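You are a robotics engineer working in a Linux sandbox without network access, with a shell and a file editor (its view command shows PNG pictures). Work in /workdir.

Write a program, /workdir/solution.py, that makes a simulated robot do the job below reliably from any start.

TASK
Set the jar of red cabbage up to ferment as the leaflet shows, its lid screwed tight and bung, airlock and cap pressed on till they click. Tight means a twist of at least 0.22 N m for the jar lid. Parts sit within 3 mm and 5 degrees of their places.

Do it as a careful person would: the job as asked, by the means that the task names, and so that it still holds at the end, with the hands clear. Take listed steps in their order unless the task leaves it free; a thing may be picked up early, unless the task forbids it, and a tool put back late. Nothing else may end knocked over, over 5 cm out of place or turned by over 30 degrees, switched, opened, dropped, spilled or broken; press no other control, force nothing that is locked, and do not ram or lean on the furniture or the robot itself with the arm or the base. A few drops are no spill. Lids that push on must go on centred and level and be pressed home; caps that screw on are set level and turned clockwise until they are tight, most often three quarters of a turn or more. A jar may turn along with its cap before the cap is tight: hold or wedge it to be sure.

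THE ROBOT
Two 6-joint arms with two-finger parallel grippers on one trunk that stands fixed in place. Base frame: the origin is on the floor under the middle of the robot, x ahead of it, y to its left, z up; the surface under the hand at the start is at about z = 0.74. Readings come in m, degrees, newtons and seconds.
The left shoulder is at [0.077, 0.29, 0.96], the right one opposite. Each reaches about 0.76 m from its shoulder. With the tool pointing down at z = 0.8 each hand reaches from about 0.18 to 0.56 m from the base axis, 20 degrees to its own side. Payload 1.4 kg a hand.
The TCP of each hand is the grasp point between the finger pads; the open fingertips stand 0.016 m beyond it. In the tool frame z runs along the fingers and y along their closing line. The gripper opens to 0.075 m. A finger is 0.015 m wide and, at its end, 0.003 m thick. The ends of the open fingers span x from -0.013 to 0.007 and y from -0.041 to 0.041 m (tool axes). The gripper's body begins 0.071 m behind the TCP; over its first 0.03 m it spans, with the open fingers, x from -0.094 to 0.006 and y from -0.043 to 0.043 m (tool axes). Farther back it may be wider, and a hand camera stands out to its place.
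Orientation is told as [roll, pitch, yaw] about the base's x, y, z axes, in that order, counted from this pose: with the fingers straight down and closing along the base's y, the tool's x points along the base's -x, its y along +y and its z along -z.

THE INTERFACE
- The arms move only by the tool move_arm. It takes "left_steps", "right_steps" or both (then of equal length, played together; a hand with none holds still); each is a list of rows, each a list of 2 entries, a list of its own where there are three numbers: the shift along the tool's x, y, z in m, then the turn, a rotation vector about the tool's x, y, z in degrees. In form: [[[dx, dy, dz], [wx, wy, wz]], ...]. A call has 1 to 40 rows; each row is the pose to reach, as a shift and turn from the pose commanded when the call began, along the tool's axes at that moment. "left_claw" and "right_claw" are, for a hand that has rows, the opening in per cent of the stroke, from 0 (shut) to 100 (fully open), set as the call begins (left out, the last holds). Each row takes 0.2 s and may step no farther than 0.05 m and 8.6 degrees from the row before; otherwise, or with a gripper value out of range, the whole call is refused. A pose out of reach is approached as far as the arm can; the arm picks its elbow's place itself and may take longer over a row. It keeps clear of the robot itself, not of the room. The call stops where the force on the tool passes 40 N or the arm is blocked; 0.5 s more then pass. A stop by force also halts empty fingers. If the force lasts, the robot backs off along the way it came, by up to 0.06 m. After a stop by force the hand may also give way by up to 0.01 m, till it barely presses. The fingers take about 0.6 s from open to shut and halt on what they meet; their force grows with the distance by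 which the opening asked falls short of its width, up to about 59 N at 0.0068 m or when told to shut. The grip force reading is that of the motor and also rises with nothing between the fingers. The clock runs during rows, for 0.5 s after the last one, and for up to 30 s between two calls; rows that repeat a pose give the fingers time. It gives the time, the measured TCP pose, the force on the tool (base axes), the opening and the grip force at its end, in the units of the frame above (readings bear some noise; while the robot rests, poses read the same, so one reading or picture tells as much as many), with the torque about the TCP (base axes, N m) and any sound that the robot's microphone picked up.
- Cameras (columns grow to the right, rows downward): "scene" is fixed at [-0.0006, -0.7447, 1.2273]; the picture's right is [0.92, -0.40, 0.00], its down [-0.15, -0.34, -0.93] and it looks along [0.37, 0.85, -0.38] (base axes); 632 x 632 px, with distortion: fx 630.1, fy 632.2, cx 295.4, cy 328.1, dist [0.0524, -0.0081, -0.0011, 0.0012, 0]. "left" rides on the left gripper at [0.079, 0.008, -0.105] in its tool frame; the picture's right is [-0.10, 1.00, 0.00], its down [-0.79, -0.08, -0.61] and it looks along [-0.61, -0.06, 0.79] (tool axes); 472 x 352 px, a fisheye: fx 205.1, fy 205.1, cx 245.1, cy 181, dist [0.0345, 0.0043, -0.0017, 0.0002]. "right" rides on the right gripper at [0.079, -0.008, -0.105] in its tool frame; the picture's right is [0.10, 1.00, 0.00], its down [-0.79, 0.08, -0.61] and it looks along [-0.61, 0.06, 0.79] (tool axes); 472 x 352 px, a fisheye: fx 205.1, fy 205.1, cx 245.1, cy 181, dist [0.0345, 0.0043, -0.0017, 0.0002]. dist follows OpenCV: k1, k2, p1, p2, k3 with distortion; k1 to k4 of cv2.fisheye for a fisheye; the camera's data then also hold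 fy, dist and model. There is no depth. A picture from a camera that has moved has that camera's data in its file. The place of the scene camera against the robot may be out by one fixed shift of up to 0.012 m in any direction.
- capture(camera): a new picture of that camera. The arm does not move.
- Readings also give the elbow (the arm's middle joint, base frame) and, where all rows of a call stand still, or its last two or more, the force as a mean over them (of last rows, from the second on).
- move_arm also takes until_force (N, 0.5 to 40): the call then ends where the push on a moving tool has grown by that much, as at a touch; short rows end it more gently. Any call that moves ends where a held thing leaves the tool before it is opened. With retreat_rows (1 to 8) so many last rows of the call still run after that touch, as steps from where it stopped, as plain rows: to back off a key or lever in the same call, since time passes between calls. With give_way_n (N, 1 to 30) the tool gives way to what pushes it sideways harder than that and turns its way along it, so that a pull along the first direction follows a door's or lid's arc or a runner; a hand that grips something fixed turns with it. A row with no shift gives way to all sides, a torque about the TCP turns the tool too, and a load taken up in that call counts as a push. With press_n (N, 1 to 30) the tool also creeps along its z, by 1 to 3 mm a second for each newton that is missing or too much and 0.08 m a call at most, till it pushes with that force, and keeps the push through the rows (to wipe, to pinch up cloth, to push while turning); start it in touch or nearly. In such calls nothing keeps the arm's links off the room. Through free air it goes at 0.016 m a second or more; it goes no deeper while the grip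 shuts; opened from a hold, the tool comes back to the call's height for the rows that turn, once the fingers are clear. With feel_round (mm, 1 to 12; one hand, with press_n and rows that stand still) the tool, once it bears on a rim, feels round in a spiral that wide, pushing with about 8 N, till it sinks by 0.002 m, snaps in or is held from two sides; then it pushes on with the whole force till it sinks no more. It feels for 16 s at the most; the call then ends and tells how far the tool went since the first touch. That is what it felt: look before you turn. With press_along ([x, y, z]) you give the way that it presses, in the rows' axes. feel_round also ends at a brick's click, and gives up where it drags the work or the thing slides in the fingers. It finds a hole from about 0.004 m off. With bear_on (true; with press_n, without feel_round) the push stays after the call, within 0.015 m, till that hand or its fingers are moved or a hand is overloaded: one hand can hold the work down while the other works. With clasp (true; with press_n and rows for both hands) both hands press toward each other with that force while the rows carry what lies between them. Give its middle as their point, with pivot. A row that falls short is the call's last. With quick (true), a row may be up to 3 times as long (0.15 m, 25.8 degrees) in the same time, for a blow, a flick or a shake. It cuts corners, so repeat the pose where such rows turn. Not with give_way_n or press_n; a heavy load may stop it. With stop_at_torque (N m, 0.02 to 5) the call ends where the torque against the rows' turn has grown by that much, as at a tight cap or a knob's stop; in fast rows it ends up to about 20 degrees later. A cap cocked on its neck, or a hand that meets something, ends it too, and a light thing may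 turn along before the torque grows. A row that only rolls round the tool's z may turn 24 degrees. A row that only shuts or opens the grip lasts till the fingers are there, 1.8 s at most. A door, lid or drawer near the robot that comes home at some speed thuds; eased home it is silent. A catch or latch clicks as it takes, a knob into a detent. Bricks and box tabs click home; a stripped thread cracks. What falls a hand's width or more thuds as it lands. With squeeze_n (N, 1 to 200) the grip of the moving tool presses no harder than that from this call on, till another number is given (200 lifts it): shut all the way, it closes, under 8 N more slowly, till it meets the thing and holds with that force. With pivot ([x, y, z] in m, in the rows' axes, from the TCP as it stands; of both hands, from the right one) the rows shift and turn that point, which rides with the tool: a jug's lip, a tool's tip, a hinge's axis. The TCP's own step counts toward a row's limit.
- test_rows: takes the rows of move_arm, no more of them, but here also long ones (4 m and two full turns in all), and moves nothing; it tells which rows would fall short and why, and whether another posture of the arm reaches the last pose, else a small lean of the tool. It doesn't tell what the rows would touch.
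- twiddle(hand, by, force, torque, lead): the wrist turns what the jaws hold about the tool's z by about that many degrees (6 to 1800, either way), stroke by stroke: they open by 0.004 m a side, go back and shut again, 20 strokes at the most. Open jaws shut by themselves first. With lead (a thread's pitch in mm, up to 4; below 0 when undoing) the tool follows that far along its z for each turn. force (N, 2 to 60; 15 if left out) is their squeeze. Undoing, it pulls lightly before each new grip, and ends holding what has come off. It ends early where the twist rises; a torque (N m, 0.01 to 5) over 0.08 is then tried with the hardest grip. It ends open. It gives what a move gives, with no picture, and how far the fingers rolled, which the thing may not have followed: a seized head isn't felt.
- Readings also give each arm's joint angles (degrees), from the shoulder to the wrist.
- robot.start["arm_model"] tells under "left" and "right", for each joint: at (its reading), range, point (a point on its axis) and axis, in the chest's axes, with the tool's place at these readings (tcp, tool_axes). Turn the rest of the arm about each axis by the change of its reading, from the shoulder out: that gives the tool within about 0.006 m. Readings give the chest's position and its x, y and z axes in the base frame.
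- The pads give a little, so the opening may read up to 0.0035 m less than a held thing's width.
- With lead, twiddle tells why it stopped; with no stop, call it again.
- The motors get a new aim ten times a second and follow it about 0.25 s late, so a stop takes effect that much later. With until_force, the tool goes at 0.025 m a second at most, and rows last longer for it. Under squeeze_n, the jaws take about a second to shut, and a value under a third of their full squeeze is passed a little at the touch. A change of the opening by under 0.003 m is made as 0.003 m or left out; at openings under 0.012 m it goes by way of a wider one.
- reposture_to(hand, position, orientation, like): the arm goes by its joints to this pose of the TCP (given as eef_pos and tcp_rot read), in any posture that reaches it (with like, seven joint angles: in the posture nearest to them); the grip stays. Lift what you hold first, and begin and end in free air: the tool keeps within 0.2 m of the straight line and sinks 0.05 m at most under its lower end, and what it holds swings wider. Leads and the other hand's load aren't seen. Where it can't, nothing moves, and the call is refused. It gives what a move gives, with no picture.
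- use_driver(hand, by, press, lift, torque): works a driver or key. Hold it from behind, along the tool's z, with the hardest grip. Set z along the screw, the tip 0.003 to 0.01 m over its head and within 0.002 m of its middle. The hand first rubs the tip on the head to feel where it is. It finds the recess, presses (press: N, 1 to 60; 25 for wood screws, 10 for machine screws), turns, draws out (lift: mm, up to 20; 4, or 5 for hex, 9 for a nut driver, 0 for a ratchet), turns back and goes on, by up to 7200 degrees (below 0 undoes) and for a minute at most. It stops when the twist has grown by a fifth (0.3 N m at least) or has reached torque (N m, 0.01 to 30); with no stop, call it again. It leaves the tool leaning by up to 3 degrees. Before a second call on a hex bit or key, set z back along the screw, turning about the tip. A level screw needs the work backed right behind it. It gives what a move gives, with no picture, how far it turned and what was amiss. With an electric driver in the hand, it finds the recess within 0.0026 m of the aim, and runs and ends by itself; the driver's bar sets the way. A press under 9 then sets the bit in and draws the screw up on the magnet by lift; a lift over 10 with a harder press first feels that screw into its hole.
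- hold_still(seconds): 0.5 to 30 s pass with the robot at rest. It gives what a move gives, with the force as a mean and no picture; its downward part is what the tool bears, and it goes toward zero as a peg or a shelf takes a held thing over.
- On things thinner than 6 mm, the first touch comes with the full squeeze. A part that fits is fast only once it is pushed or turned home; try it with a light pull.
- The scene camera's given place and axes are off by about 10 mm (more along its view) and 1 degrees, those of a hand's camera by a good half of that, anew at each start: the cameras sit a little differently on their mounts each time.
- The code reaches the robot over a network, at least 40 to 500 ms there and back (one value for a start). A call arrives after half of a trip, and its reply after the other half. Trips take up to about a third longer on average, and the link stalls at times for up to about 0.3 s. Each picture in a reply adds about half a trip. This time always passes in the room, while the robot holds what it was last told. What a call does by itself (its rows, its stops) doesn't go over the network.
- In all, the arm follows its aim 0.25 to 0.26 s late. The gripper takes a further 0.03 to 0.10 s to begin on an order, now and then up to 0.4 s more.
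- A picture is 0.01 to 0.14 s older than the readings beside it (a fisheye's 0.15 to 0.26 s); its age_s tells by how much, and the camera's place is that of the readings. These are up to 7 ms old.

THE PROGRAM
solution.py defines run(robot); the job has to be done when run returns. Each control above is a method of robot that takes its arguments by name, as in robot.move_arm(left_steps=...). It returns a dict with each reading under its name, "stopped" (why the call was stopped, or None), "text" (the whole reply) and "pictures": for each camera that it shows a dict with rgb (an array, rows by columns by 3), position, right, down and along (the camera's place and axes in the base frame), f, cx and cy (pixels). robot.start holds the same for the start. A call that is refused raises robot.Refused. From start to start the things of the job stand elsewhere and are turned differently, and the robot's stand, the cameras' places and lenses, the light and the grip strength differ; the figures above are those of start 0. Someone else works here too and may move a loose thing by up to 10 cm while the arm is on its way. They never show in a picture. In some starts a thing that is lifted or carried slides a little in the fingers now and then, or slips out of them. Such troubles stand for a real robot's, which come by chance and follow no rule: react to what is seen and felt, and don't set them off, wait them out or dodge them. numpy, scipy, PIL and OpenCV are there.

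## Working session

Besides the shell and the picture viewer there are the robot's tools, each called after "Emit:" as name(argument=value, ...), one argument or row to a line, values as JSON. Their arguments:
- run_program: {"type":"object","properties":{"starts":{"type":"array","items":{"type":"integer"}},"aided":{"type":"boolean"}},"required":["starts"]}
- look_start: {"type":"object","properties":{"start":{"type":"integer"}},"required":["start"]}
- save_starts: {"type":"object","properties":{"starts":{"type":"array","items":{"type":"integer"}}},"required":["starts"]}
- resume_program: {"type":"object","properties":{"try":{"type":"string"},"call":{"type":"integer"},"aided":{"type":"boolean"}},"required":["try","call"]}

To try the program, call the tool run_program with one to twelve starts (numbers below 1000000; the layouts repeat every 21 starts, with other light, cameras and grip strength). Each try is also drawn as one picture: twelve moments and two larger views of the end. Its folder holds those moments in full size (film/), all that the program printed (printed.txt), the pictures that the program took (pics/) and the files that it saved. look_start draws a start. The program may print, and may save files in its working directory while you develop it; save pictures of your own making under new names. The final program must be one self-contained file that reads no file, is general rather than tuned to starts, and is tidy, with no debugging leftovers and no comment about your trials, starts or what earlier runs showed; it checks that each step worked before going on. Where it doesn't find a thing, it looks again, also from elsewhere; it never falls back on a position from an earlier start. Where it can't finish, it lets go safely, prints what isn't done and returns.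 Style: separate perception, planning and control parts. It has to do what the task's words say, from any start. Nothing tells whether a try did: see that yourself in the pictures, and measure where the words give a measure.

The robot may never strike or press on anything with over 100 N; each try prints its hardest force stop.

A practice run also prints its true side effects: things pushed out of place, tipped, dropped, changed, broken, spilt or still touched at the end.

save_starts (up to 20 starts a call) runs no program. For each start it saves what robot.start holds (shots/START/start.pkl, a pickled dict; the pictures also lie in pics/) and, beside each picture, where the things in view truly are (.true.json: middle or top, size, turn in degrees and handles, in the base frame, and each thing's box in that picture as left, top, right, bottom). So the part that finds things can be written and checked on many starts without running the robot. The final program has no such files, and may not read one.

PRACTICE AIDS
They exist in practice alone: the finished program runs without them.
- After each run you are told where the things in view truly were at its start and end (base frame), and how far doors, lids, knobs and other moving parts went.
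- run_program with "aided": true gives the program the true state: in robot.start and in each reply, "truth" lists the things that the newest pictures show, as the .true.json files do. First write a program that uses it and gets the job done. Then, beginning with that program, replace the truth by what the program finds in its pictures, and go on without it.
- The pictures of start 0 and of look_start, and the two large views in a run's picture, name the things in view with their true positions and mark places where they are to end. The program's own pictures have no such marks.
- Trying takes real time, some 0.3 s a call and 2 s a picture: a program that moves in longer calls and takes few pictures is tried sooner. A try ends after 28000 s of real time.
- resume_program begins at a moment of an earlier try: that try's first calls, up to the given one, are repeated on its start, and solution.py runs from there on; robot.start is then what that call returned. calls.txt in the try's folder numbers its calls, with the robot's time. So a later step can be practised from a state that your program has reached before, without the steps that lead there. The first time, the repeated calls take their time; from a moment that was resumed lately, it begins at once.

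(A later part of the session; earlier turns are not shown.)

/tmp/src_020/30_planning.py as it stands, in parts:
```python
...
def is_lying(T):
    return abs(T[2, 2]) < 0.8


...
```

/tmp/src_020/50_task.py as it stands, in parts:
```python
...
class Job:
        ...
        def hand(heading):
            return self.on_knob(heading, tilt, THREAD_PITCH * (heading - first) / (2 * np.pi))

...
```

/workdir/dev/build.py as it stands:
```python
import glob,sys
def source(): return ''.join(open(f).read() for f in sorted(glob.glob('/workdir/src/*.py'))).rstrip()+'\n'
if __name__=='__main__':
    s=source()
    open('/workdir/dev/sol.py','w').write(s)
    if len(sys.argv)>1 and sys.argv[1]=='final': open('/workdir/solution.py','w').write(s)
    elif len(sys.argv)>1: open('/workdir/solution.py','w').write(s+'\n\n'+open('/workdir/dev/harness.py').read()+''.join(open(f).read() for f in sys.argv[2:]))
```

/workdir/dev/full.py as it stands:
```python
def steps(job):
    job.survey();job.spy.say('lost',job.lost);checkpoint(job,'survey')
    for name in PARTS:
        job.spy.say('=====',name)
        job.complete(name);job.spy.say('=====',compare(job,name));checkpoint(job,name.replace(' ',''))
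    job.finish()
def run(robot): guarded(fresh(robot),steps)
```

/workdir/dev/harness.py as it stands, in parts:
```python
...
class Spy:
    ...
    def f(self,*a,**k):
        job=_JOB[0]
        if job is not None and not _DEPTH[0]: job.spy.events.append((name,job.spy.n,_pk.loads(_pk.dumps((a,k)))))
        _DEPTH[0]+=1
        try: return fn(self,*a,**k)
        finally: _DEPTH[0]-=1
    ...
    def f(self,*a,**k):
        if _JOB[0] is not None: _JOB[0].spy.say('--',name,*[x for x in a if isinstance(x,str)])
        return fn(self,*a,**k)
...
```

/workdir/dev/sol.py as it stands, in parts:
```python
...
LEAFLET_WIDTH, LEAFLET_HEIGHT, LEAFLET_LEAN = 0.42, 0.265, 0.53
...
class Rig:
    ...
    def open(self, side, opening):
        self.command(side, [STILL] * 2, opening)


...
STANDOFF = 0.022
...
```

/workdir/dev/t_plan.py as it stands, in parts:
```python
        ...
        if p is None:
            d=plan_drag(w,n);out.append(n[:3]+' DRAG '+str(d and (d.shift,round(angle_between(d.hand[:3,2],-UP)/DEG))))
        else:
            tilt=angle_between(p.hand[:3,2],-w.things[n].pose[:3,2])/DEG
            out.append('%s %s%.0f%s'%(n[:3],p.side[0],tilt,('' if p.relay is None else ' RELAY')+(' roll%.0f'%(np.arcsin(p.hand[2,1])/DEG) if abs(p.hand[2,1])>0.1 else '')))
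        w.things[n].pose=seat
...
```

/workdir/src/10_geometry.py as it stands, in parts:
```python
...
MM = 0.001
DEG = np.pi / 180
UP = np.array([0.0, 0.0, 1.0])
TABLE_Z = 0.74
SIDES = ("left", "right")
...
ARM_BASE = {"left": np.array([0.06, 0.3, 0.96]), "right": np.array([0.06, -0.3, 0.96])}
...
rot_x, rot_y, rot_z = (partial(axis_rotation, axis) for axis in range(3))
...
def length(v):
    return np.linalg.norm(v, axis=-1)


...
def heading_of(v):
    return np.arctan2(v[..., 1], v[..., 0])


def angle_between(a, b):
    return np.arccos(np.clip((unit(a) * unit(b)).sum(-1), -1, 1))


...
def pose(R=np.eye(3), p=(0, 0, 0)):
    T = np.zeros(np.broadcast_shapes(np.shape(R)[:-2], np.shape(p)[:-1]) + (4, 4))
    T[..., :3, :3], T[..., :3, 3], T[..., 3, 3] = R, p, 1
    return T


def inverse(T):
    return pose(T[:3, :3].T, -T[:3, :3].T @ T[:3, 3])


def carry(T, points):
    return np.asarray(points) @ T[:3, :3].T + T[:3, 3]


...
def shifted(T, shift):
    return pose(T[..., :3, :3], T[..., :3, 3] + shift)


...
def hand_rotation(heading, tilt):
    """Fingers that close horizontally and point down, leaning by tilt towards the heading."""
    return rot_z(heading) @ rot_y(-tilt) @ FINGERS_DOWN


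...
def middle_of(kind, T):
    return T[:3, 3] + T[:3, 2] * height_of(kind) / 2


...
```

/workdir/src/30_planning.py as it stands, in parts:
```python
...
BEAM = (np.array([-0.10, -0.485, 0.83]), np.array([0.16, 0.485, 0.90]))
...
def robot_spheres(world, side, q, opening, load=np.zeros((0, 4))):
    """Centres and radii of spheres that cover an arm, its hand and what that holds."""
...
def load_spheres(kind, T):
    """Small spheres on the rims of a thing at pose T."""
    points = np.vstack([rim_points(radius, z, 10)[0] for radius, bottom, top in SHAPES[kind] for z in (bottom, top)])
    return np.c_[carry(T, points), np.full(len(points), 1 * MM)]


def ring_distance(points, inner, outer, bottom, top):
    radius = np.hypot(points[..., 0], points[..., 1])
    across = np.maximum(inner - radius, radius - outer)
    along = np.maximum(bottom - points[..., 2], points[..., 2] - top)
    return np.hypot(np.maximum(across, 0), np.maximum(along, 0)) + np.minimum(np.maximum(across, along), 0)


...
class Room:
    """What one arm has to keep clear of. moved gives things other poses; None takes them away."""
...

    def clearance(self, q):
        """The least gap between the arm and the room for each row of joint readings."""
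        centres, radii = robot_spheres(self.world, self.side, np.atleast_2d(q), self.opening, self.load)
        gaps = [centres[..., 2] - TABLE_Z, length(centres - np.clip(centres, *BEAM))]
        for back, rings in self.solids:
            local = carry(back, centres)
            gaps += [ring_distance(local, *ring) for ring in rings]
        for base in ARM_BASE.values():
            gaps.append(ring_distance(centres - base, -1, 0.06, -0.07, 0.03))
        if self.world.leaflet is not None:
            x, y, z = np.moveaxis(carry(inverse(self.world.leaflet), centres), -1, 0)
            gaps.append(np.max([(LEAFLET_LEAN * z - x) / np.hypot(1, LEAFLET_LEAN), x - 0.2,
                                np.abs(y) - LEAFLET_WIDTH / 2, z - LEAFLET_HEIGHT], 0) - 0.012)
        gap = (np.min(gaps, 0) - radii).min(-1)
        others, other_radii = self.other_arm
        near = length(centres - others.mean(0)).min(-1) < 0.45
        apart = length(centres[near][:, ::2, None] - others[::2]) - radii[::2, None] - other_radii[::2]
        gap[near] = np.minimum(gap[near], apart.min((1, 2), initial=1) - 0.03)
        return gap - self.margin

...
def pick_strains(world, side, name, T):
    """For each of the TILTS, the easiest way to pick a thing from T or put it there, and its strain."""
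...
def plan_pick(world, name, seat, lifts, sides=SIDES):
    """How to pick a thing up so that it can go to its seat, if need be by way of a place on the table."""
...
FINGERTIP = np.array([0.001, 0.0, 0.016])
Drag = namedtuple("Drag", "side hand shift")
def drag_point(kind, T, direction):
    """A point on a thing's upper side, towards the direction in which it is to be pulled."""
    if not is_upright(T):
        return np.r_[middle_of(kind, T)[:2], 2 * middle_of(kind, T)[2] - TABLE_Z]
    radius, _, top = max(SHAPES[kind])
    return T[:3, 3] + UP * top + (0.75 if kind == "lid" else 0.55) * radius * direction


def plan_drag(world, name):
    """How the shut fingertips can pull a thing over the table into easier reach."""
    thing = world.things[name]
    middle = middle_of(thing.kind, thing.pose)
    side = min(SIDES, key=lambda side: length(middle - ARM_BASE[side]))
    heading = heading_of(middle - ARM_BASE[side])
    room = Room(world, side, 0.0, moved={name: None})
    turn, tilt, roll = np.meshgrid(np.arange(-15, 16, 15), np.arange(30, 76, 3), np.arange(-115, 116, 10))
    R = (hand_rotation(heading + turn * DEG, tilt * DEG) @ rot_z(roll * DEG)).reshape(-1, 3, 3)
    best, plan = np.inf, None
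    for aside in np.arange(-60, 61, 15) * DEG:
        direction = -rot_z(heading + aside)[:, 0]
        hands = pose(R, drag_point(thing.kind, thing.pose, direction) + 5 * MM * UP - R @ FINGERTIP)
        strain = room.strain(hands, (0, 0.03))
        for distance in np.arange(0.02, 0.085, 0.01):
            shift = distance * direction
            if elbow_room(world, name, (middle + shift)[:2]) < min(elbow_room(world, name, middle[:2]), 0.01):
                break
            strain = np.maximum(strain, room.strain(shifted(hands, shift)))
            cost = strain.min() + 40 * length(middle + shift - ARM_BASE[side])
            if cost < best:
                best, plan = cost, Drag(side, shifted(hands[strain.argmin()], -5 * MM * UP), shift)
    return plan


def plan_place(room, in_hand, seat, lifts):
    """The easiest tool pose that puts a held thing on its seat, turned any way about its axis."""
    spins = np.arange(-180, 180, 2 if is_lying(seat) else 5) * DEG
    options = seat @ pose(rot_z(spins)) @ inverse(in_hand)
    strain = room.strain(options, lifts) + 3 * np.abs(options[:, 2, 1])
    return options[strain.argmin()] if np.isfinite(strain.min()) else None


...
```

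View /workdir/pics/m.png

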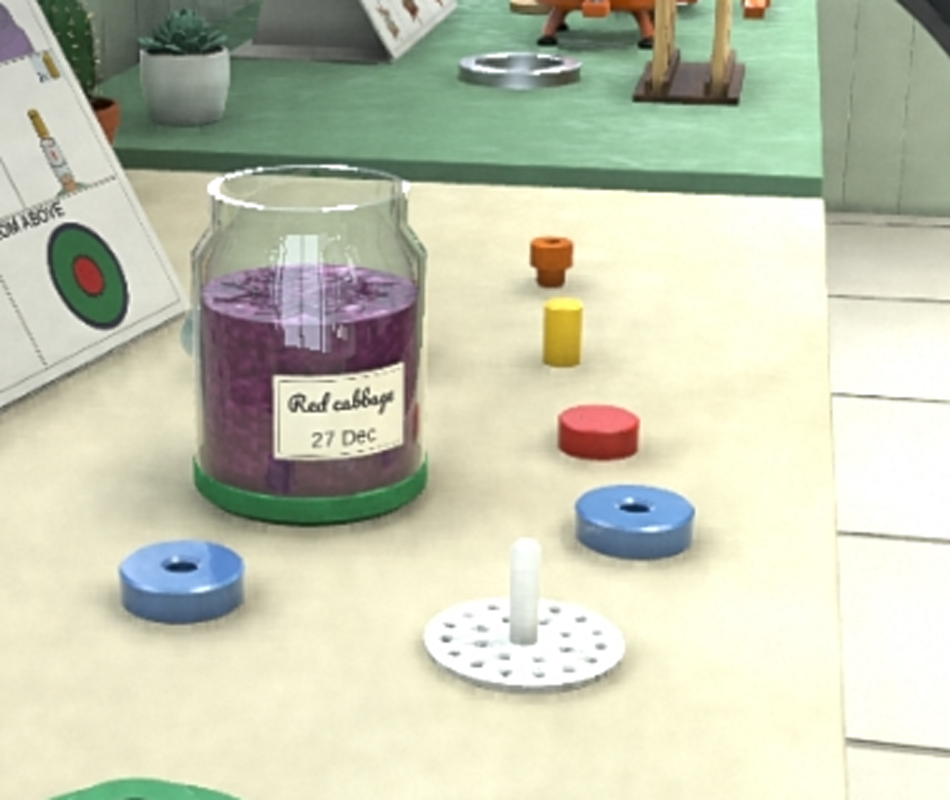

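```bash
cd /workdir && python3 - <<'EOF'
def cut(f,a,b,new):
    s=open(f).read();i=s.index(a);j=s.index(b,i) if b else len(s);open(f,'w').write(s[:i]+new+s[j:])
def sub(f,a,b,n=1):
    s=open(f).read();assert s.count(a)>=1,(f,a);open(f,'w').write(s.replace(a,b) if n==0 else s.replace(a,b,n))
p='src/30_planning.py'
cut(p,'def plan_drag','def plan_place','''def drag_headings(T, pull):
    """Directions in which a thing can be dragged: about that of the pull, or lying, along its axis."""
    if is_lying(T):
        return heading_of(T[:3, 2]) + np.array([-15, 0, 15, 165, 180, 195]) * DEG
    return pull + np.arange(-60, 61, 20) * DEG


def plan_drag(world, name):
    """How the shut fingertips can pull a thing over the table to where it is easier to grip."""
    thing = world.things[name]
    middle = middle_of(thing.kind, thing.pose)
    side = min(SIDES, key=lambda side: length(middle - ARM_BASE[side]))
    heading = heading_of(middle - ARM_BASE[side])
    room = Room(world, side, 0.0, moved={name: None})
    turn, tilt, roll = np.meshgrid(np.arange(-15, 16, 15), np.arange(15, 76, 3), np.arange(-115, 116, 10))
    R = (hand_rotation(heading + turn * DEG, tilt * DEG) @ rot_z(roll * DEG)).reshape(-1, 3, 3)
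    body = load_spheres(thing.kind, thing.pose)[:, :3]
    best, plan = np.inf, None
    for direction in rot_z(drag_headings(thing.pose, heading + np.pi))[..., 0]:
        hands = pose(R, drag_point(thing.kind, thing.pose, direction) + 5 * MM * UP - R @ FINGERTIP)
        strain = room.strain(hands, (0, 0.03))
        for shift in np.outer(np.arange(0.015, 0.1, 0.015), direction):
            strain = np.maximum(strain, room.strain(shifted(hands, shift)))
            if room.solid_gaps(body + shift).min() < min(room.solid_gaps(body).min() - 3 * MM, 0.008):
                break
            grip = pick_strains(world, side, name, shifted(thing.pose, shift))[1].min()
            cost = strain.min() + min(grip, 5) + 20 * length(middle + shift - ARM_BASE[side])
            if cost < best:
                best, plan = cost, Drag(side, shifted(hands[strain.argmin()], -5 * MM * UP), shift)
    return plan


''')
cut(p,'    def clearance(self','        gap = (np.min(gaps','''    def solid_gaps(self, points):
        """The distance of each point from the nearest thing that stands on the table."""
        gaps = [np.full(points.shape[:-1], 1.0)]
        for back, rings in self.solids:
            local = carry(back, points)
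            gaps += [ring_distance(local, *ring) for ring in rings]
        if self.world.leaflet is not None:
            x, y, z = np.moveaxis(carry(inverse(self.world.leaflet), points), -1, 0)
            gaps.append(np.max([(LEAFLET_LEAN * z - x) / np.hypot(1, LEAFLET_LEAN), x - 0.2,
                                np.abs(y) - LEAFLET_WIDTH / 2, z - LEAFLET_HEIGHT], 0) - 0.012)
        return np.min(gaps, 0)

    def clearance(self, q):
        """The least gap between the arm and the room for each row of joint readings."""
        centres, radii = robot_spheres(self.world, self.side, np.atleast_2d(q), self.opening, self.load)
        gaps = [centres[..., 2] - TABLE_Z, length(centres - np.clip(centres, *BEAM)), self.solid_gaps(centres)]
        gaps += [ring_distance(centres - base, -1, 0.06, -0.07, 0.03) for base in ARM_BASE.values()]
''')
sub('dev/t_plan.py',"out.append(n[:3]+' DRAG '+str(d and (d.shift,round(angle_between(d.hand[:3,2],-UP)/DEG))))","""out.append(n[:3]+' DRAG '+str(d and (d.shift,round(angle_between(d.hand[:3,2],-UP)/DEG))))
            if d:
                w.things[n].pose=shifted(w.things[n].pose,d.shift);p=plan_pick(w,n,shifted(w.things['jar'].pose,UP*f.lowest),np.linspace(0,f.entry+STANDOFF-f.lowest,3))
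        if p is None: out.append('NONE')""")
EOF
python3 dev/build.py dev dev/full.py; python3 dev/t_plan.py 5 12 13 17
```

```text
5 gri l35|wei l30|wei l30|lid l35|bun r50|air DRAG (array([-0.07,  0.06,  0.  ]), 45)|air r100 roll18|flo l45|cap l40 4.1s
12 gri l30|wei l25|wei l35|lid l30|bun l25|air r140 RELAY roll-24|flo l50|cap l35 3.4s
13 gri l15|wei DRAG (array([-0.09,  0.01,  0.  ]), 66)|wei l45|wei r35|lid l50|bun r20|air l40|flo l25|cap r30 4.9s
17 gri DRAG (array([-0.09,  0.01,  0.  ]), 60)|gri l45|wei l40|wei l40|lid l55|bun l10|air l40|flo l25|cap l20 3.9s
```

```bash
cd /workdir && ls -la . src dev runs | head -120 && wc -l src/* solution.py
```

```text
.:
total 136
drwxr-xr-x  8 agent agent   4096 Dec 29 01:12 .
drwxr-xr-x 22 root  root    4096 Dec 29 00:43 ..
drwxr-xr-x  3 agent agent   4096 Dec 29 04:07 dev
drwxr-xr-x  2 agent agent   4096 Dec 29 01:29 pics
drwxr-xr-x 25 agent agent   4096 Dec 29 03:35 runs
drwxr-xr-x 42 agent agent   4096 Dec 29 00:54 shots
-rw-r--r--  1 agent agent 102779 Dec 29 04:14 solution.py
drwxr-xr-x  2 agent agent   4096 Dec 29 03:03 src
drwxr-xr-x  3 agent agent   4096 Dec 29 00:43 start0

dev:
total 288
drwxr-xr-x 3 agent agent  4096 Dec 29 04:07 .
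drwxr-xr-x 8 agent agent  4096 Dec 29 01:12 ..
drwxr-xr-x 2 agent agent  4096 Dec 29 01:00 __pycache__
-rw-r--r-- 1 agent agent   459 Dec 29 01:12 build.py
-rw-r--r-- 1 agent agent  1023 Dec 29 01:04 cal1.py
-rw-r--r-- 1 agent agent   869 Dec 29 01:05 cal2.py
-rw-r--r-- 1 agent agent  1526 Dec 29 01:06 cal3.py
-rw-r--r-- 1 agent agent  1968 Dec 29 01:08 cal4.py
-rw-r--r-- 1 agent agent  1828 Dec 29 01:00 cal_run.py
-rw-r--r-- 1 agent agent  2047 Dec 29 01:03 cam.py
-rw-r--r-- 1 agent agent   943 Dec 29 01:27 e1.py
-rw-r--r-- 1 agent agent  1695 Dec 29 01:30 e2.py
-rw-r--r-- 1 agent agent  1456 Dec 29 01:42 e3.py
-rw-r--r-- 1 agent agent   836 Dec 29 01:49 e4.py
-rw-r--r-- 1 agent agent  1381 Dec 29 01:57 e5.py
-rw-r--r-- 1 agent agent  1141 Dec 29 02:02 e6.py
-rw-r--r-- 1 agent agent  1008 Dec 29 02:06 e7.py
-rw-r--r-- 1 agent agent  1599 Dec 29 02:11 e8.py
-rw-r--r-- 1 agent agent  2628 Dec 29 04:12 feat.py
-rw-r--r-- 1 agent agent 13581 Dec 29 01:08 fing.pkl
-rw-r--r-- 1 agent agent  4093 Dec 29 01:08 fing.py
-rw-r--r-- 1 agent agent   904 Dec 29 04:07 fric.py
-rw-r--r-- 1 agent agent   308 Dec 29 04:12 full.py
-rw-r--r-- 1 agent agent  6197 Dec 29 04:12 harness.py
-rw-r--r-- 1 agent agent  2139 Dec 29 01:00 kin.py
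-rw-r--r-- 1 agent agent  1036 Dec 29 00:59 kin0.py
-rw-r--r-- 1 agent agent  1307 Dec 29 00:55 lay.py
-rw-r--r-- 1 agent agent  1043 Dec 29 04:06 lead.py
-rw-r--r-- 1 agent agent   421 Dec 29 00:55 leaf.py
-rw-r--r-- 1 agent agent   876 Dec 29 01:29 mont.py
-rw-r--r-- 1 agent agent  1974 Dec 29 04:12 ov.py
-rw-r--r-- 1 agent agent  1666 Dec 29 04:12 relook.py
-rw-r--r-- 1 agent agent   265 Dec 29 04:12 res.py
-rw-r--r-- 1 agent agent  4592 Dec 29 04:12 shape.py
-rw-r--r-- 1 agent agent 96272 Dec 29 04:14 sol.py
-rw-r--r-- 1 agent agent  1211 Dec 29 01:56 stiff.py
-rw-r--r-- 1 agent agent   831 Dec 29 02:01 stiff2.py
-rw-r--r-- 1 agent agent  1956 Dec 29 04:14 t_plan.py
-rw-r--r-- 1 agent agent  2183 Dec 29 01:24 t_survey.py
-rw-r--r-- 1 agent agent   455 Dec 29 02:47 tr.py
-rw-r--r-- 1 agent agent  1360 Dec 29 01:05 v1.py
-rw-r--r-- 1 agent agent  5329 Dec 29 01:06 vis.py
-rw-r--r-- 1 agent agent  1121 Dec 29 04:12 zoom.py

runs:
total 100
drwxr-xr-x 25 agent agent 4096 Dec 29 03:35 .
drwxr-xr-x  8 agent agent 4096 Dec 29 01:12 ..
drwxr-xr-x  3 agent agent 4096 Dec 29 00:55 003_start1
drwxr-xr-x  4 agent agent 4096 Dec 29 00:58 004_start0
drwxr-xr-x  4 agent agent 4096 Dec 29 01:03 005_start0
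drwxr-xr-x  4 agent agent 4096 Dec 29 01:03 005_start15
drwxr-xr-x  4 agent agent 4096 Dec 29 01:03 005_start9
drwxr-xr-x  4 agent agent 4096 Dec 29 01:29 006_start0
drwxr-xr-x  4 agent agent 4096 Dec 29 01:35 007_start0
drwxr-xr-x  4 agent agent 4096 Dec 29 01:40 008_start0
drwxr-xr-x  4 agent agent 4096 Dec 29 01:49 009_start0
drwxr-xr-x  4 agent agent 4096 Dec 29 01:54 010_start0
drwxr-xr-x  4 agent agent 4096 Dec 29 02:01 011_start0
drwxr-xr-x  4 agent agent 4096 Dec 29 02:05 012_start0
drwxr-xr-x  4 agent agent 4096 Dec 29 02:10 013_start0
drwxr-xr-x  4 agent agent 4096 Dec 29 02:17 014_start0
drwxr-xr-x  4 agent agent 4096 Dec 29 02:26 015_start0
drwxr-xr-x  4 agent agent 4096 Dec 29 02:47 016_start0
drwxr-xr-x  4 agent agent 4096 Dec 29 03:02 017_start0
drwxr-xr-x  4 agent agent 4096 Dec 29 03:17 018_start0
drwxr-xr-x  4 agent agent 4096 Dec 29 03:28 019_start0
drwxr-xr-x  4 agent agent 4096 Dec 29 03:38 020_start1
drwxr-xr-x  4 agent agent 4096 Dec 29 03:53 020_start2
drwxr-xr-x  4 agent agent 4096 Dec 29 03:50 020_start3
drwxr-xr-x  4 agent agent 4096 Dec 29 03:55 020_start4

src:
total 120
drwxr-xr-x 2 agent agent  4096 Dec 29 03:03 .
drwxr-xr-x 8 agent agent  4096 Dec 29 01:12 ..
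-rw-r--r-- 1 agent agent   523 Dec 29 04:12 00_head.py
-rw-r--r-- 1 agent agent  7508 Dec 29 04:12 10_geometry.py
-rw-r--r-- 1 agent agent 16546 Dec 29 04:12 20_vision.py
-rw-r--r-- 1 agent agent 14570 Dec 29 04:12 25_world.py
-rw-r--r-- 1 agent agent  6751 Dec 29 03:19 28_survey.py
-rw-r--r-- 1 agent agent 18676 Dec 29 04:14 30_planning.py
-rw-r--r-- 1 agent agent  8863 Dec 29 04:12 40_control.py
-rw-r--r-- 1 agent agent 22835 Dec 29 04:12 50_task.py
    16 src/00_head.py
   230 src/10_geometry.py
   324 src/20_vision.py
   293 src/25_world.py
   132 src/28_survey.py
   374 src/30_planning.py
   193 src/40_control.py
   494 src/50_task.py
  2166 solution.py
  4222 total
```

```bash
cd /workdir && cat src/50_task.py
```

```text
# =============================================================================
# The task
# =============================================================================

# Poses to survey the table from, for the left arm: bearing and distance from its base, height, twist, tilt.
SURVEY_POSES = np.array([(-35, 0.22, 1.03, -30, 0), (-25, 0.30, 1.04, 0, 10), (-10, 0.40, 1.05, 35, 25),
                         (10, 0.28, 1.03, -40, 8), (30, 0.22, 1.03, 0, 5)])
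# What is added to them from one search to the next, so that each looks from elsewhere.
SURVEY_CHANGES = np.array([(0, 0, 0, 0, 0), (-8, 0.05, 0.02, 15, 5), (12, 0.08, 0.03, -20, 15),
                           (-12, 0.0, 0.0, -25, -12)])

# What each part goes onto, and heights of its bottom over the table: where it first meets that,
# where it has surely gone in, where the hand must be able to take it, and where it ends.
Fit = namedtuple("Fit", "base entry inside lowest rest")
FITS = {
    "grid": Fit("jar", 0.150, 0.140, 0.100, 0.100),
    "weight 1": Fit("grid", 0.146, 0.136, 0.134, 0.104),
    "weight 2": Fit("grid", 0.146, 0.136, 0.134, 0.120),
    "lid": Fit("jar", 0.150, 0.1465, 0.1385, 0.1385),
    "bung": Fit("lid", 0.1715, 0.1685, 0.157, 0.157),
    "airlock": Fit("bung", 0.187, 0.181, 0.165, 0.165),
    "float": Fit("airlock", 0.245, 0.235, 0.226, 0.198),
    "cap": Fit("airlock", 0.245, 0.241, 0.232, 0.232),
}
PUSH_FITS = ("bung", "airlock", "cap")
STANDOFF = 0.022
ATTEMPTS = 5
DRAG_FORCE, HARDEST_PUSH = 2.5, 32
THREAD_PITCH, THREAD_TURN = 0.004, 720 * DEG
CLOSING_TORQUE, TIGHT_TORQUE = 0.12, 0.37
LID_LIFT = 0.008


def survey_joints(side, bearing, distance, height, twist, tilt):
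    bearing, twist = MIRROR[side] * bearing * DEG, MIRROR[side] * twist * DEG
    place = np.r_[ARM_BASE[side][:2] + distance * np.array([np.cos(bearing), np.sin(bearing)]), height]
    return solve_joints(side, pose(hand_rotation(bearing + twist, tilt * DEG), place))


def is_gripped(kind, width):
    return 0.75 * GRIPS[kind].width - 2 * MM < width < GRIPS[kind].width + 3 * MM


class Job:
    def __init__(self, robot):
        self.world = World()
        self.rig = Rig(robot, self.world)
        self.first = self.rig.moment_of({side: robot.start["pictures"][side] for side in SIDES})
        self.stack, self.fastened, self.lost = ["jar"], set(), set()
        self.cameras, self.searches = SIDES, 0

    # ---- looking

    def scan(self):
        """Pictures of the table from several poses of each free hand."""
        rig, moments = self.rig, []
        free = [side for side in SIDES if self.world.held_by(side) is None]
        for side in free[::-1][:len(free) - 1]:
            rig.park(side)
        for side in free:
            for values in SURVEY_POSES + SURVEY_CHANGES[self.searches % len(SURVEY_CHANGES)]:
                q = survey_joints(side, *values)
                if joint_room(q) > 0 and rig.room(side).clearance(q)[0] > 0.02:
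                    rig.travel(side, q, STROKE)
                    moments.append(rig.capture(side))
            rig.park(side)
        self.searches += 1
        return moments

    def survey(self):
        rig, world = self.rig, self.world
        moments = [self.first] + self.scan()
        for side in SIDES:
            views = [moment.views[side] for moment in moments if side in moment.views]
            world.mounts[side] = calibrate_mount(views, rig.width(side), rig.given_mounts[side])
        build_map(world, moments)
        self.locate(moments)

    def loose_things(self):
        """The things that should be standing or lying on the table."""
        taken = self.stack[1:] + [self.world.held_by(side) for side in SIDES]
        return [name for name in ("jar",) + PARTS if name not in taken]

    def locate(self, moments):
        """Find the loose things that these pictures don't show where they were thought to be."""
        world = self.world
        views = [view for moment in moments for view in moment.views.values()]
        for name in self.loose_things():
            if sum(moment.shows(name) for moment in moments) < 2:
                T = find_on_table(world, name, views)
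                if T is not None and name == "jar" and name in world.things:
                    world.slide(self.stack, 10 * MM, (T - world.things[name].pose)[:3, 3] * [1, 1, 0])
                elif T is not None:
                    world.put(name, T, spread_on_table(T, 10))
        world.observe(moments)
        self.lost = {name for name in self.loose_things() if not any(moment.shows(name) for moment in moments)}

    def find(self, name):
        """Search the table for a thing if it has been lost from sight."""
        if name in self.lost:
            moments = self.scan()
            self.world.observe(moments)
            self.locate(moments)
        if name in self.lost:
            raise Trouble(f"the {name} can't be found")

    def look(self, *cameras):
        """Take pictures and refine the estimates, allowing for a slide of what the hands hold."""
        world = self.world
        moment = self.rig.capture(*(cameras or self.cameras))
        held = {side: world.held_by(side) for side in moment.views if world.held_by(side)}
        for name in held.values():
            world.loosen(name, IN_HAND_SPREAD / 2, GRIPS[name.split()[0]].height)
        world.observe([moment])
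        for side, name in held.items():
            if not moment.shows(name, [side]):
                world.refind_in_hand(name, moment.views[side])
                world.observe([moment])
        self.lost.update(name for name in self.loose_things()[1:] if moment.misses(name))
        return moment

    def sight(self, name, deviation, *cameras):
        """Look, and make sure that a thing is about where it was thought to be."""
        group = self.stack if name in self.stack else [name]
        self.world.slide(group, deviation)
        moment = self.look(*cameras)
        self.lost.discard(group[0])
        if not any(moment.shows(member) for member in group):
            self.lost.add(group[0])
            raise Trouble(f"the {group[0]} isn't where it was")

    def post_observer(self, side, name):
        """Have the other hand's camera watch a part's place from the side, if it can."""
        rig, other, fit = self.rig, other_side(side), FITS[name]
        rig.opening[other] = STROKE
        view = plan_view(rig.room(other), self.seat(name, fit.entry)[:3, 3],
                         heading_of(rig.tool(side)[:3, 1]) + np.pi / 2, 0 if name in PARTS[4:] else fit.entry)
        self.cameras = (side,)
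        if view is not None:
            rig.go(other, view, STROKE)
            self.cameras = SIDES

    # ---- picking up

    def seat(self, name, height):
        base = self.world.things[FITS[name].base]
        return standing(carry(base.pose, UP * height_of(base.kind)), TABLE_Z + height)

    def lifts(self, name):
        fit = FITS[name]
        return np.linspace(0, fit.entry + STANDOFF - fit.lowest, 3)

    def grasp(self, name, side, hand):
        """Close in on a thing by sight and shut the fingers on it."""
        rig, world = self.rig, self.world
        thing = world.things[name]
        grip = GRIPS[thing.kind]
        hold = inverse(thing.pose) @ hand
        lift = UP * pick_lift(thing.kind, thing.pose)
        rig.park(other_side(side))
        rig.go(side, shifted(hand, lift), open_width(thing.kind, thing.pose))
        self.sight(name, 4 * MM, side)
        rig.line(side, shifted(thing.pose @ hold, lift / 3))
        self.sight(name, 0.0, side)
        rig.settle(side, thing.pose @ hold, 1.2 * MM)
        if not is_gripped(thing.kind, rig.shut(side, grip.squeeze)):
            raise Trouble(f"the fingers missed the {name}")
        world.grip(name, side, rig.q, grip.height)

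    def drag(self, name):
        """Pull a thing nearer with the shut fingertips resting on it."""
        rig, world, thing = self.rig, self.world, self.world.things[name]
        plan = plan_drag(world, name)
        if plan is None:
            raise Trouble(f"the {name} is out of reach")
        side, expected = plan.side, thing.pose[:3, 3]
        rig.park(other_side(side))
        rig.go(side, shifted(plan.hand, 0.03 * UP), 0.0)
        self.sight(name, 4 * MM, side)
        hand = shifted(plan.hand, thing.pose[:3, 3] - expected)
        rig.settle(side, shifted(hand, 5 * MM * UP), 1.5 * MM, FINGERTIP)
        shifts = np.r_[np.zeros(3), np.linspace(0, 1, 12)][:, None] * plan.shift
        rig.lead(side, [rig.loaded_joints(side, shifted(hand, shift), FINGERTIP, -DRAG_FORCE * UP) for shift in shifts])
        rig.lead(side, rig.way_to(side, world.joints_for(side, shifted(hand, plan.shift + 0.03 * UP))))
        world.put(name, shifted(thing.pose, plan.shift), spread_on_table(thing.pose, 10))
        self.sight(name, 0.0, side)

    def take(self, name):
        """Get a part into a hand in such a way that it can be fitted."""
        for _ in range(4):
            thing = self.world.things[name]
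            plan = plan_pick(self.world, name, self.seat(name, FITS[name].lowest), self.lifts(name))
            if plan is None:
                self.drag(name)
                continue
            lift = pick_lift(thing.kind, thing.pose)
            self.grasp(name, plan.side, plan.hand)
            self.withdraw(plan.side, lift)
            self.look(plan.side)
            if plan.relay is None:
                return
            self.put_down(name, plan.relay)
        raise Trouble(f"the {name} can't be gripped in a useful way")

    # ---- carrying and putting down

    def hand_for(self, name, seat):
        """Tool pose near the present one at which a held thing is on the seat."""
        now = self.rig.pose_of(name)
        return pose(swing(now[:3, 2], seat[:3, 2]) @ now[:3, :3], seat[:3, 3]) @ inverse(self.world.things[name].pose)

    def hover(self, name, seat, lifts):
        """The easiest tool pose that has a held thing over a seat, by the last of the lifts."""
        thing = self.world.things[name]
        hand = plan_place(self.rig.room(thing.holder, laden=False), thing.pose, seat, lifts)
        if hand is None:
            raise Trouble(f"the {name} can't be brought there as it is held")
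        return shifted(hand, UP * lifts[-1])

    def carry_to(self, name, hand):
        thing = self.world.things[name]
        self.rig.go(thing.holder, hand)
        self.world.loosen(name, 2 * IN_HAND_SPREAD, GRIPS[thing.kind].height)

    def release(self, name, deviations, rest=None):
        thing = self.world.things[name]
        side = thing.holder
        self.world.let_go(name, self.rig.q, deviations, rest)
        self.rig.open(side, GRIPS[thing.kind].width + 2 * RELEASE_PLAY)

    def withdraw(self, side, height=0.04):
        self.rig.line(side, shifted(self.rig.tool(side), UP * height))

    def put_down(self, name, spot):
        rig, thing = self.rig, self.world.things[name]
        side = thing.holder
        self.carry_to(name, self.hover(name, spot, (0, 0.04)))
        self.look(side)
        rig.line(side, self.hand_for(name, shifted(spot, 5 * MM * UP)))
        rig.line(side, self.hand_for(name, shifted(spot, -1 * MM * UP)))
        self.release(name, spread_on_table(spot, 3), spot)
        self.withdraw(side, pick_lift(thing.kind, spot))
        self.sight(name, 0.0, side)

    def bring(self, name):
        """Carry a part over the jar, stopping short of it to see that it is still there."""
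        rig, side = self.rig, self.world.things[name].holder
        hand = self.hover(name, self.seat(name, FITS[name].lowest), self.lifts(name))
        short = shifted(hand, 0.04 * UP - 0.07 * outward(side, hand))
        self.carry_to(name, short if np.isfinite(rig.room(side).strain(short)) else hand)
        self.sight("jar", 4 * MM, side)
        self.carry_to(name, self.hover(name, self.seat(name, FITS[name].lowest), self.lifts(name)))
        self.post_observer(side, name)
        self.sight("jar", 2 * MM)

    # ---- fitting

    def offset(self, name):
        """Where the bottom of a part is: sideways from its place, and over the table."""
        return self.rig.pose_of(name)[:3, 3] - self.seat(name, 0)[:3, 3]

    def line_up(self, name, height):
        thing = self.world.things[name]
        for _ in range(3):
            self.rig.settle(thing.holder, self.hand_for(name, self.seat(name, height)), point=thing.pose[:3, 3])
            self.look()
            if length(self.offset(name)[:2]) < 0.9 * MM:
                break

    def is_in(self, name):
        self.look()
        return self.offset(name)[2] < (FITS[name].entry + FITS[name].inside) / 2 + 0.3 * MM

    def enter(self, name):
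        """Line a held part up over its place and lower it till it has gone in."""
        rig, fit, thing = self.rig, FITS[name], self.world.things[name]
        rig.sounds = ""
        for _ in range(5):
            self.line_up(name, fit.entry + 4 * MM)
            rig.line(thing.holder, self.hand_for(name, self.seat(name, fit.inside - 1.5 * MM)), step=3 * MM)
            if self.is_in(name):
                return
            if name in PUSH_FITS:
                rig.press(thing.holder, thing.pose[:3, 3], 3, self.offset(name)[2] - fit.inside + 1 * MM)
                if self.is_in(name):
                    return
            self.withdraw(thing.holder, 6 * MM)
            self.world.loosen(name, IN_HAND_SPREAD, GRIPS[thing.kind].height)
        raise Trouble(f"the {name} doesn't go in")

    def lower(self, name):
        """Take a part that has gone in as far down as the fingers have room, and centre it there."""
        rig, fit = self.rig, FITS[name]
        thing = self.world.things[name]
        room = rig.room(thing.holder, laden=False)
        room.opening = GRIPS[thing.kind].width + 2 * RELEASE_PLAY
        heights = np.arange(self.offset(name)[2], fit.rest + 1.5 * MM, -1 * MM)
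        hands = np.array([self.hand_for(name, self.seat(name, height)) for height in heights])
        q = self.world.joints_for(thing.holder, hands)
        free = ((room.clearance(q) > 2 * MM) & (joint_room(q) > 0)) | (heights > fit.lowest - 1.5 * MM)
        hand = hands[np.cumprod(free).sum() - 1]
        rig.line(thing.holder, hand, step=6 * MM)
        rig.settle(thing.holder, hand, point=middle_of(thing.kind, thing.pose))

    def leave(self, name, height):
        """Let go of a part that stays on the jar at this height, and take the hand away."""
        world, fit = self.world, FITS[name]
        side = world.things[name].holder
        self.release(name, spread(1, 1, 1))
        world.attach(name, fit.base, height, spread(0.5, 1, 0.5))
        if name not in self.stack:
            self.stack.append(name)
        self.withdraw(side, max(0.04, fit.entry - fit.lowest))

    def press_home(self, name):
        """Press a held part down till it clicks or the arm can do no more, and let go of it."""
        rig, thing, rest = self.rig, self.world.things[name], FITS[name].rest
        force = 0.0
        try:
            rig.shut(thing.holder, 40)
            force = rig.press(thing.holder, thing.pose[:3, 3], HARDEST_PUSH, self.offset(name)[2] - rest + 5 * MM)
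        finally:
            if rig.snapped() or force >= HARDEST_PUSH:
                self.fastened.add(name)
            self.leave(name, rest if name in self.fastened else max(self.offset(name)[2], rest))

    def press_again(self, name):
        plan = plan_press(self.world, name)
        if plan is None:
            raise Trouble(f"the {name} can't be gripped again")
        self.grasp(name, plan.side, plan.hand)
        self.rig.sounds = ""
        self.press_home(name)
        self.post_observer(plan.side, name)
        if name not in self.fastened:
            raise Trouble(f"the {name} didn't click")

    # ---- the lid

    def on_knob(self, heading, tilt, rise=0.0):
        lid = self.world.things["lid"].pose
        return standing(lid[:2, 3], lid[2, 3] + rise) @ hand_on("lid", heading, tilt)

    def turn_lid(self, stroke, torques):
        """One clockwise stroke, which adds its readings to torques. Returns whether the lid is tight.

        Once the twist rises, the hand bears down on the jar so that this doesn't turn along.
        """
        rig, (side, tilt, first, last) = self.rig, stroke
        heading, twist = first, 0.0

        def rise(heading):
            return THREAD_PITCH * (heading - first) / (2 * np.pi)

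        while heading > last + 1 * DEG and twist < TIGHT_TORQUE:
            closing = twist > CLOSING_TORQUE
            sweep = min(heading - last, (15 if not closing else 3 if twist < 0.3 else 2) * DEG)
            path = [rig.loaded_joints(side, self.on_knob(a, tilt, rise(a)), GRASP_POINT, -UP * (12 if closing else 3))
                    for a in np.linspace(heading, heading - sweep, 4)]
            rig.lead(side, rig.way_to(side, path[0]) + path[1:])
            heading -= sweep
            torques.append(rig.reply[side + "_ft_torque"][2])
            twist = min(torques[-1] - np.median(torques), np.inf if closing else TIGHT_TORQUE - 0.01)
        tight = twist >= TIGHT_TORQUE
        unloaded = self.on_knob(heading + 3 * DEG * tight, tilt, rise(heading))
        rig.lead(side, rig.way_to(side, self.world.joints_for(side, unloaded)))
        rig.open(side, KNOB_OPENING)
        self.world.slide(["lid"], 0.0, UP * rise(heading))
        return tight

    def screw_lid(self):
        rig, world = self.rig, self.world
        stroke = plan_stroke(world, self.seat("lid", FITS["lid"].rest))
        if stroke is None:
            raise Trouble("no hand can turn the lid")
        side, tilt, first, last = stroke
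        rig.park(other_side(side))
        rig.go(side, self.on_knob(first, tilt, 0.03), KNOB_OPENING)
        self.sight("lid", 4 * MM, side)
        rig.line(side, self.on_knob(first, tilt, LID_LIFT))
        torques = [0.0] * 3
        for _ in range(int(1.4 * THREAD_TURN / (first - last)) + 2):
            world.loosen("lid", spread(0.1, 1.5, 0.1))
            self.sight("lid", 2 * MM, side)
            rig.settle(side, self.on_knob(first, tilt), 1.2 * MM)
            if not is_gripped("lid", rig.shut(side, GRIPS["lid"].squeeze)):
                raise Trouble("the fingers missed the lid's knob")
            if self.turn_lid(stroke, torques):
                self.fastened.add("lid")
                self.withdraw(side)
                return self.post_observer(side, "lid")
            self.withdraw(side, LID_LIFT)
            headings = np.linspace(last, first, int((first - last) / (6 * DEG)) + 2)
            rig.follow(side, world.joints_for(side, self.on_knob(headings, tilt, LID_LIFT)))
        raise Trouble("the lid doesn't get tight")

    # ---- the steps

    def check(self, name):
        """Make sure by eye that a part sits on the jar, low enough and level."""
        world, fit = self.world, FITS[name]
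        if name == "float":
            world.set_looks(name, "sunk float")
        world.slide(self.stack, 2 * MM)
        world.attach(name, fit.base, fit.rest, spread(0.5 if name in self.fastened else 1.5, 3, 2))
        seen = self.look().shows(name)
        high, tilt = self.offset(name)[2] - fit.rest, angle_between(world.things[name].pose[:3, 2], UP)
        if seen and (high > 3 * MM or tilt > 5 * DEG):
            self.fastened.discard(name)
            raise Trouble(f"the {name} sits {high / MM:.0f} mm high and {tilt / DEG:.0f} degrees askew")
        if not seen and name not in self.fastened:
            moments = self.scan()
            T = find_on_table(world, name, [view for moment in moments for view in moment.views.values()])
            if T is not None:
                self.stack.remove(name)
                world.put(name, T, spread_on_table(T, 10))
                world.set_looks(name, world.things[name].kind)
                raise Trouble(f"the {name} has fallen off the jar")
        world.attach(name, fit.base, fit.rest, spread(0.3 if name in self.fastened else 1.0, 0.5, 0.3))
        if name in ("weight 2", "float"):
            for hidden in ("grid", "weight 1", "weight 2", name):
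                world.set_looks(hidden)

    def fit(self, name):
        """Do what is left to do for one part."""
        self.find("jar")
        if name not in self.stack:
            self.find(name)
            if self.world.things[name].holder is None:
                self.take(name)
            self.bring(name)
            self.enter(name)
            if name in PUSH_FITS:
                self.press_home(name)
            elif name == "lid":
                self.leave(name, FITS[name].inside)
            else:
                self.lower(name)
                self.leave(name, FITS[name].rest)
        if name == "lid" and name not in self.fastened:
            self.screw_lid()
        if name in PUSH_FITS and name not in self.fastened:
            self.press_again(name)
        self.check(name)

    def recover(self):
        """Get both hands into free air, and note what they have lost."""
        rig, world = self.rig, self.world
        for side in SIDES:
            with suppress(Trouble):
                rig.relax(side)
                name = world.held_by(side)
                if name and not is_gripped(world.things[name].kind, rig.width(side)):
                    world.let_go(name, rig.q, spread(1, 1, 1), standing((0, 0)))
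                    self.lost.add(name)
                if world.held_by(side) is None and rig.opening[side] == 0:
                    rig.open(side, min(rig.width(side) + 0.016, STROKE))
                if rig.room(side).clearance(rig.q[side])[0] < 0.03:
                    self.withdraw(side, 0.05)

    def complete(self, name):
        for _ in range(ATTEMPTS):
            try:
                return self.fit(name)
            except Trouble as trouble:
                print(f"Fitting the {name}: {trouble}.")
                self.recover()
        raise Trouble(f"the {name} could not be fitted")

    def finish(self):
        """Put down what the hands still hold and take them away from the work."""
        rig, world = self.rig, self.world
        for side in SIDES:
            name = world.held_by(side)
            for spot in relay_spots(world, name) if name else ():
                with suppress(Trouble):
                    self.put_down(name, spot)
                if world.held_by(side) is None:
                    break
        for side in SIDES + SIDES:
            with suppress(Trouble):
                rig.park(side)


def run(robot):
    job, left = Job(robot), list(PARTS)
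    try:
        job.survey()
        while left:
            job.complete(left[0])
            left.pop(0)
    except Trouble as trouble:
        print(f"Giving up, as {trouble}. Not fitted: {', '.join(left)}.")
    job.finish()
```

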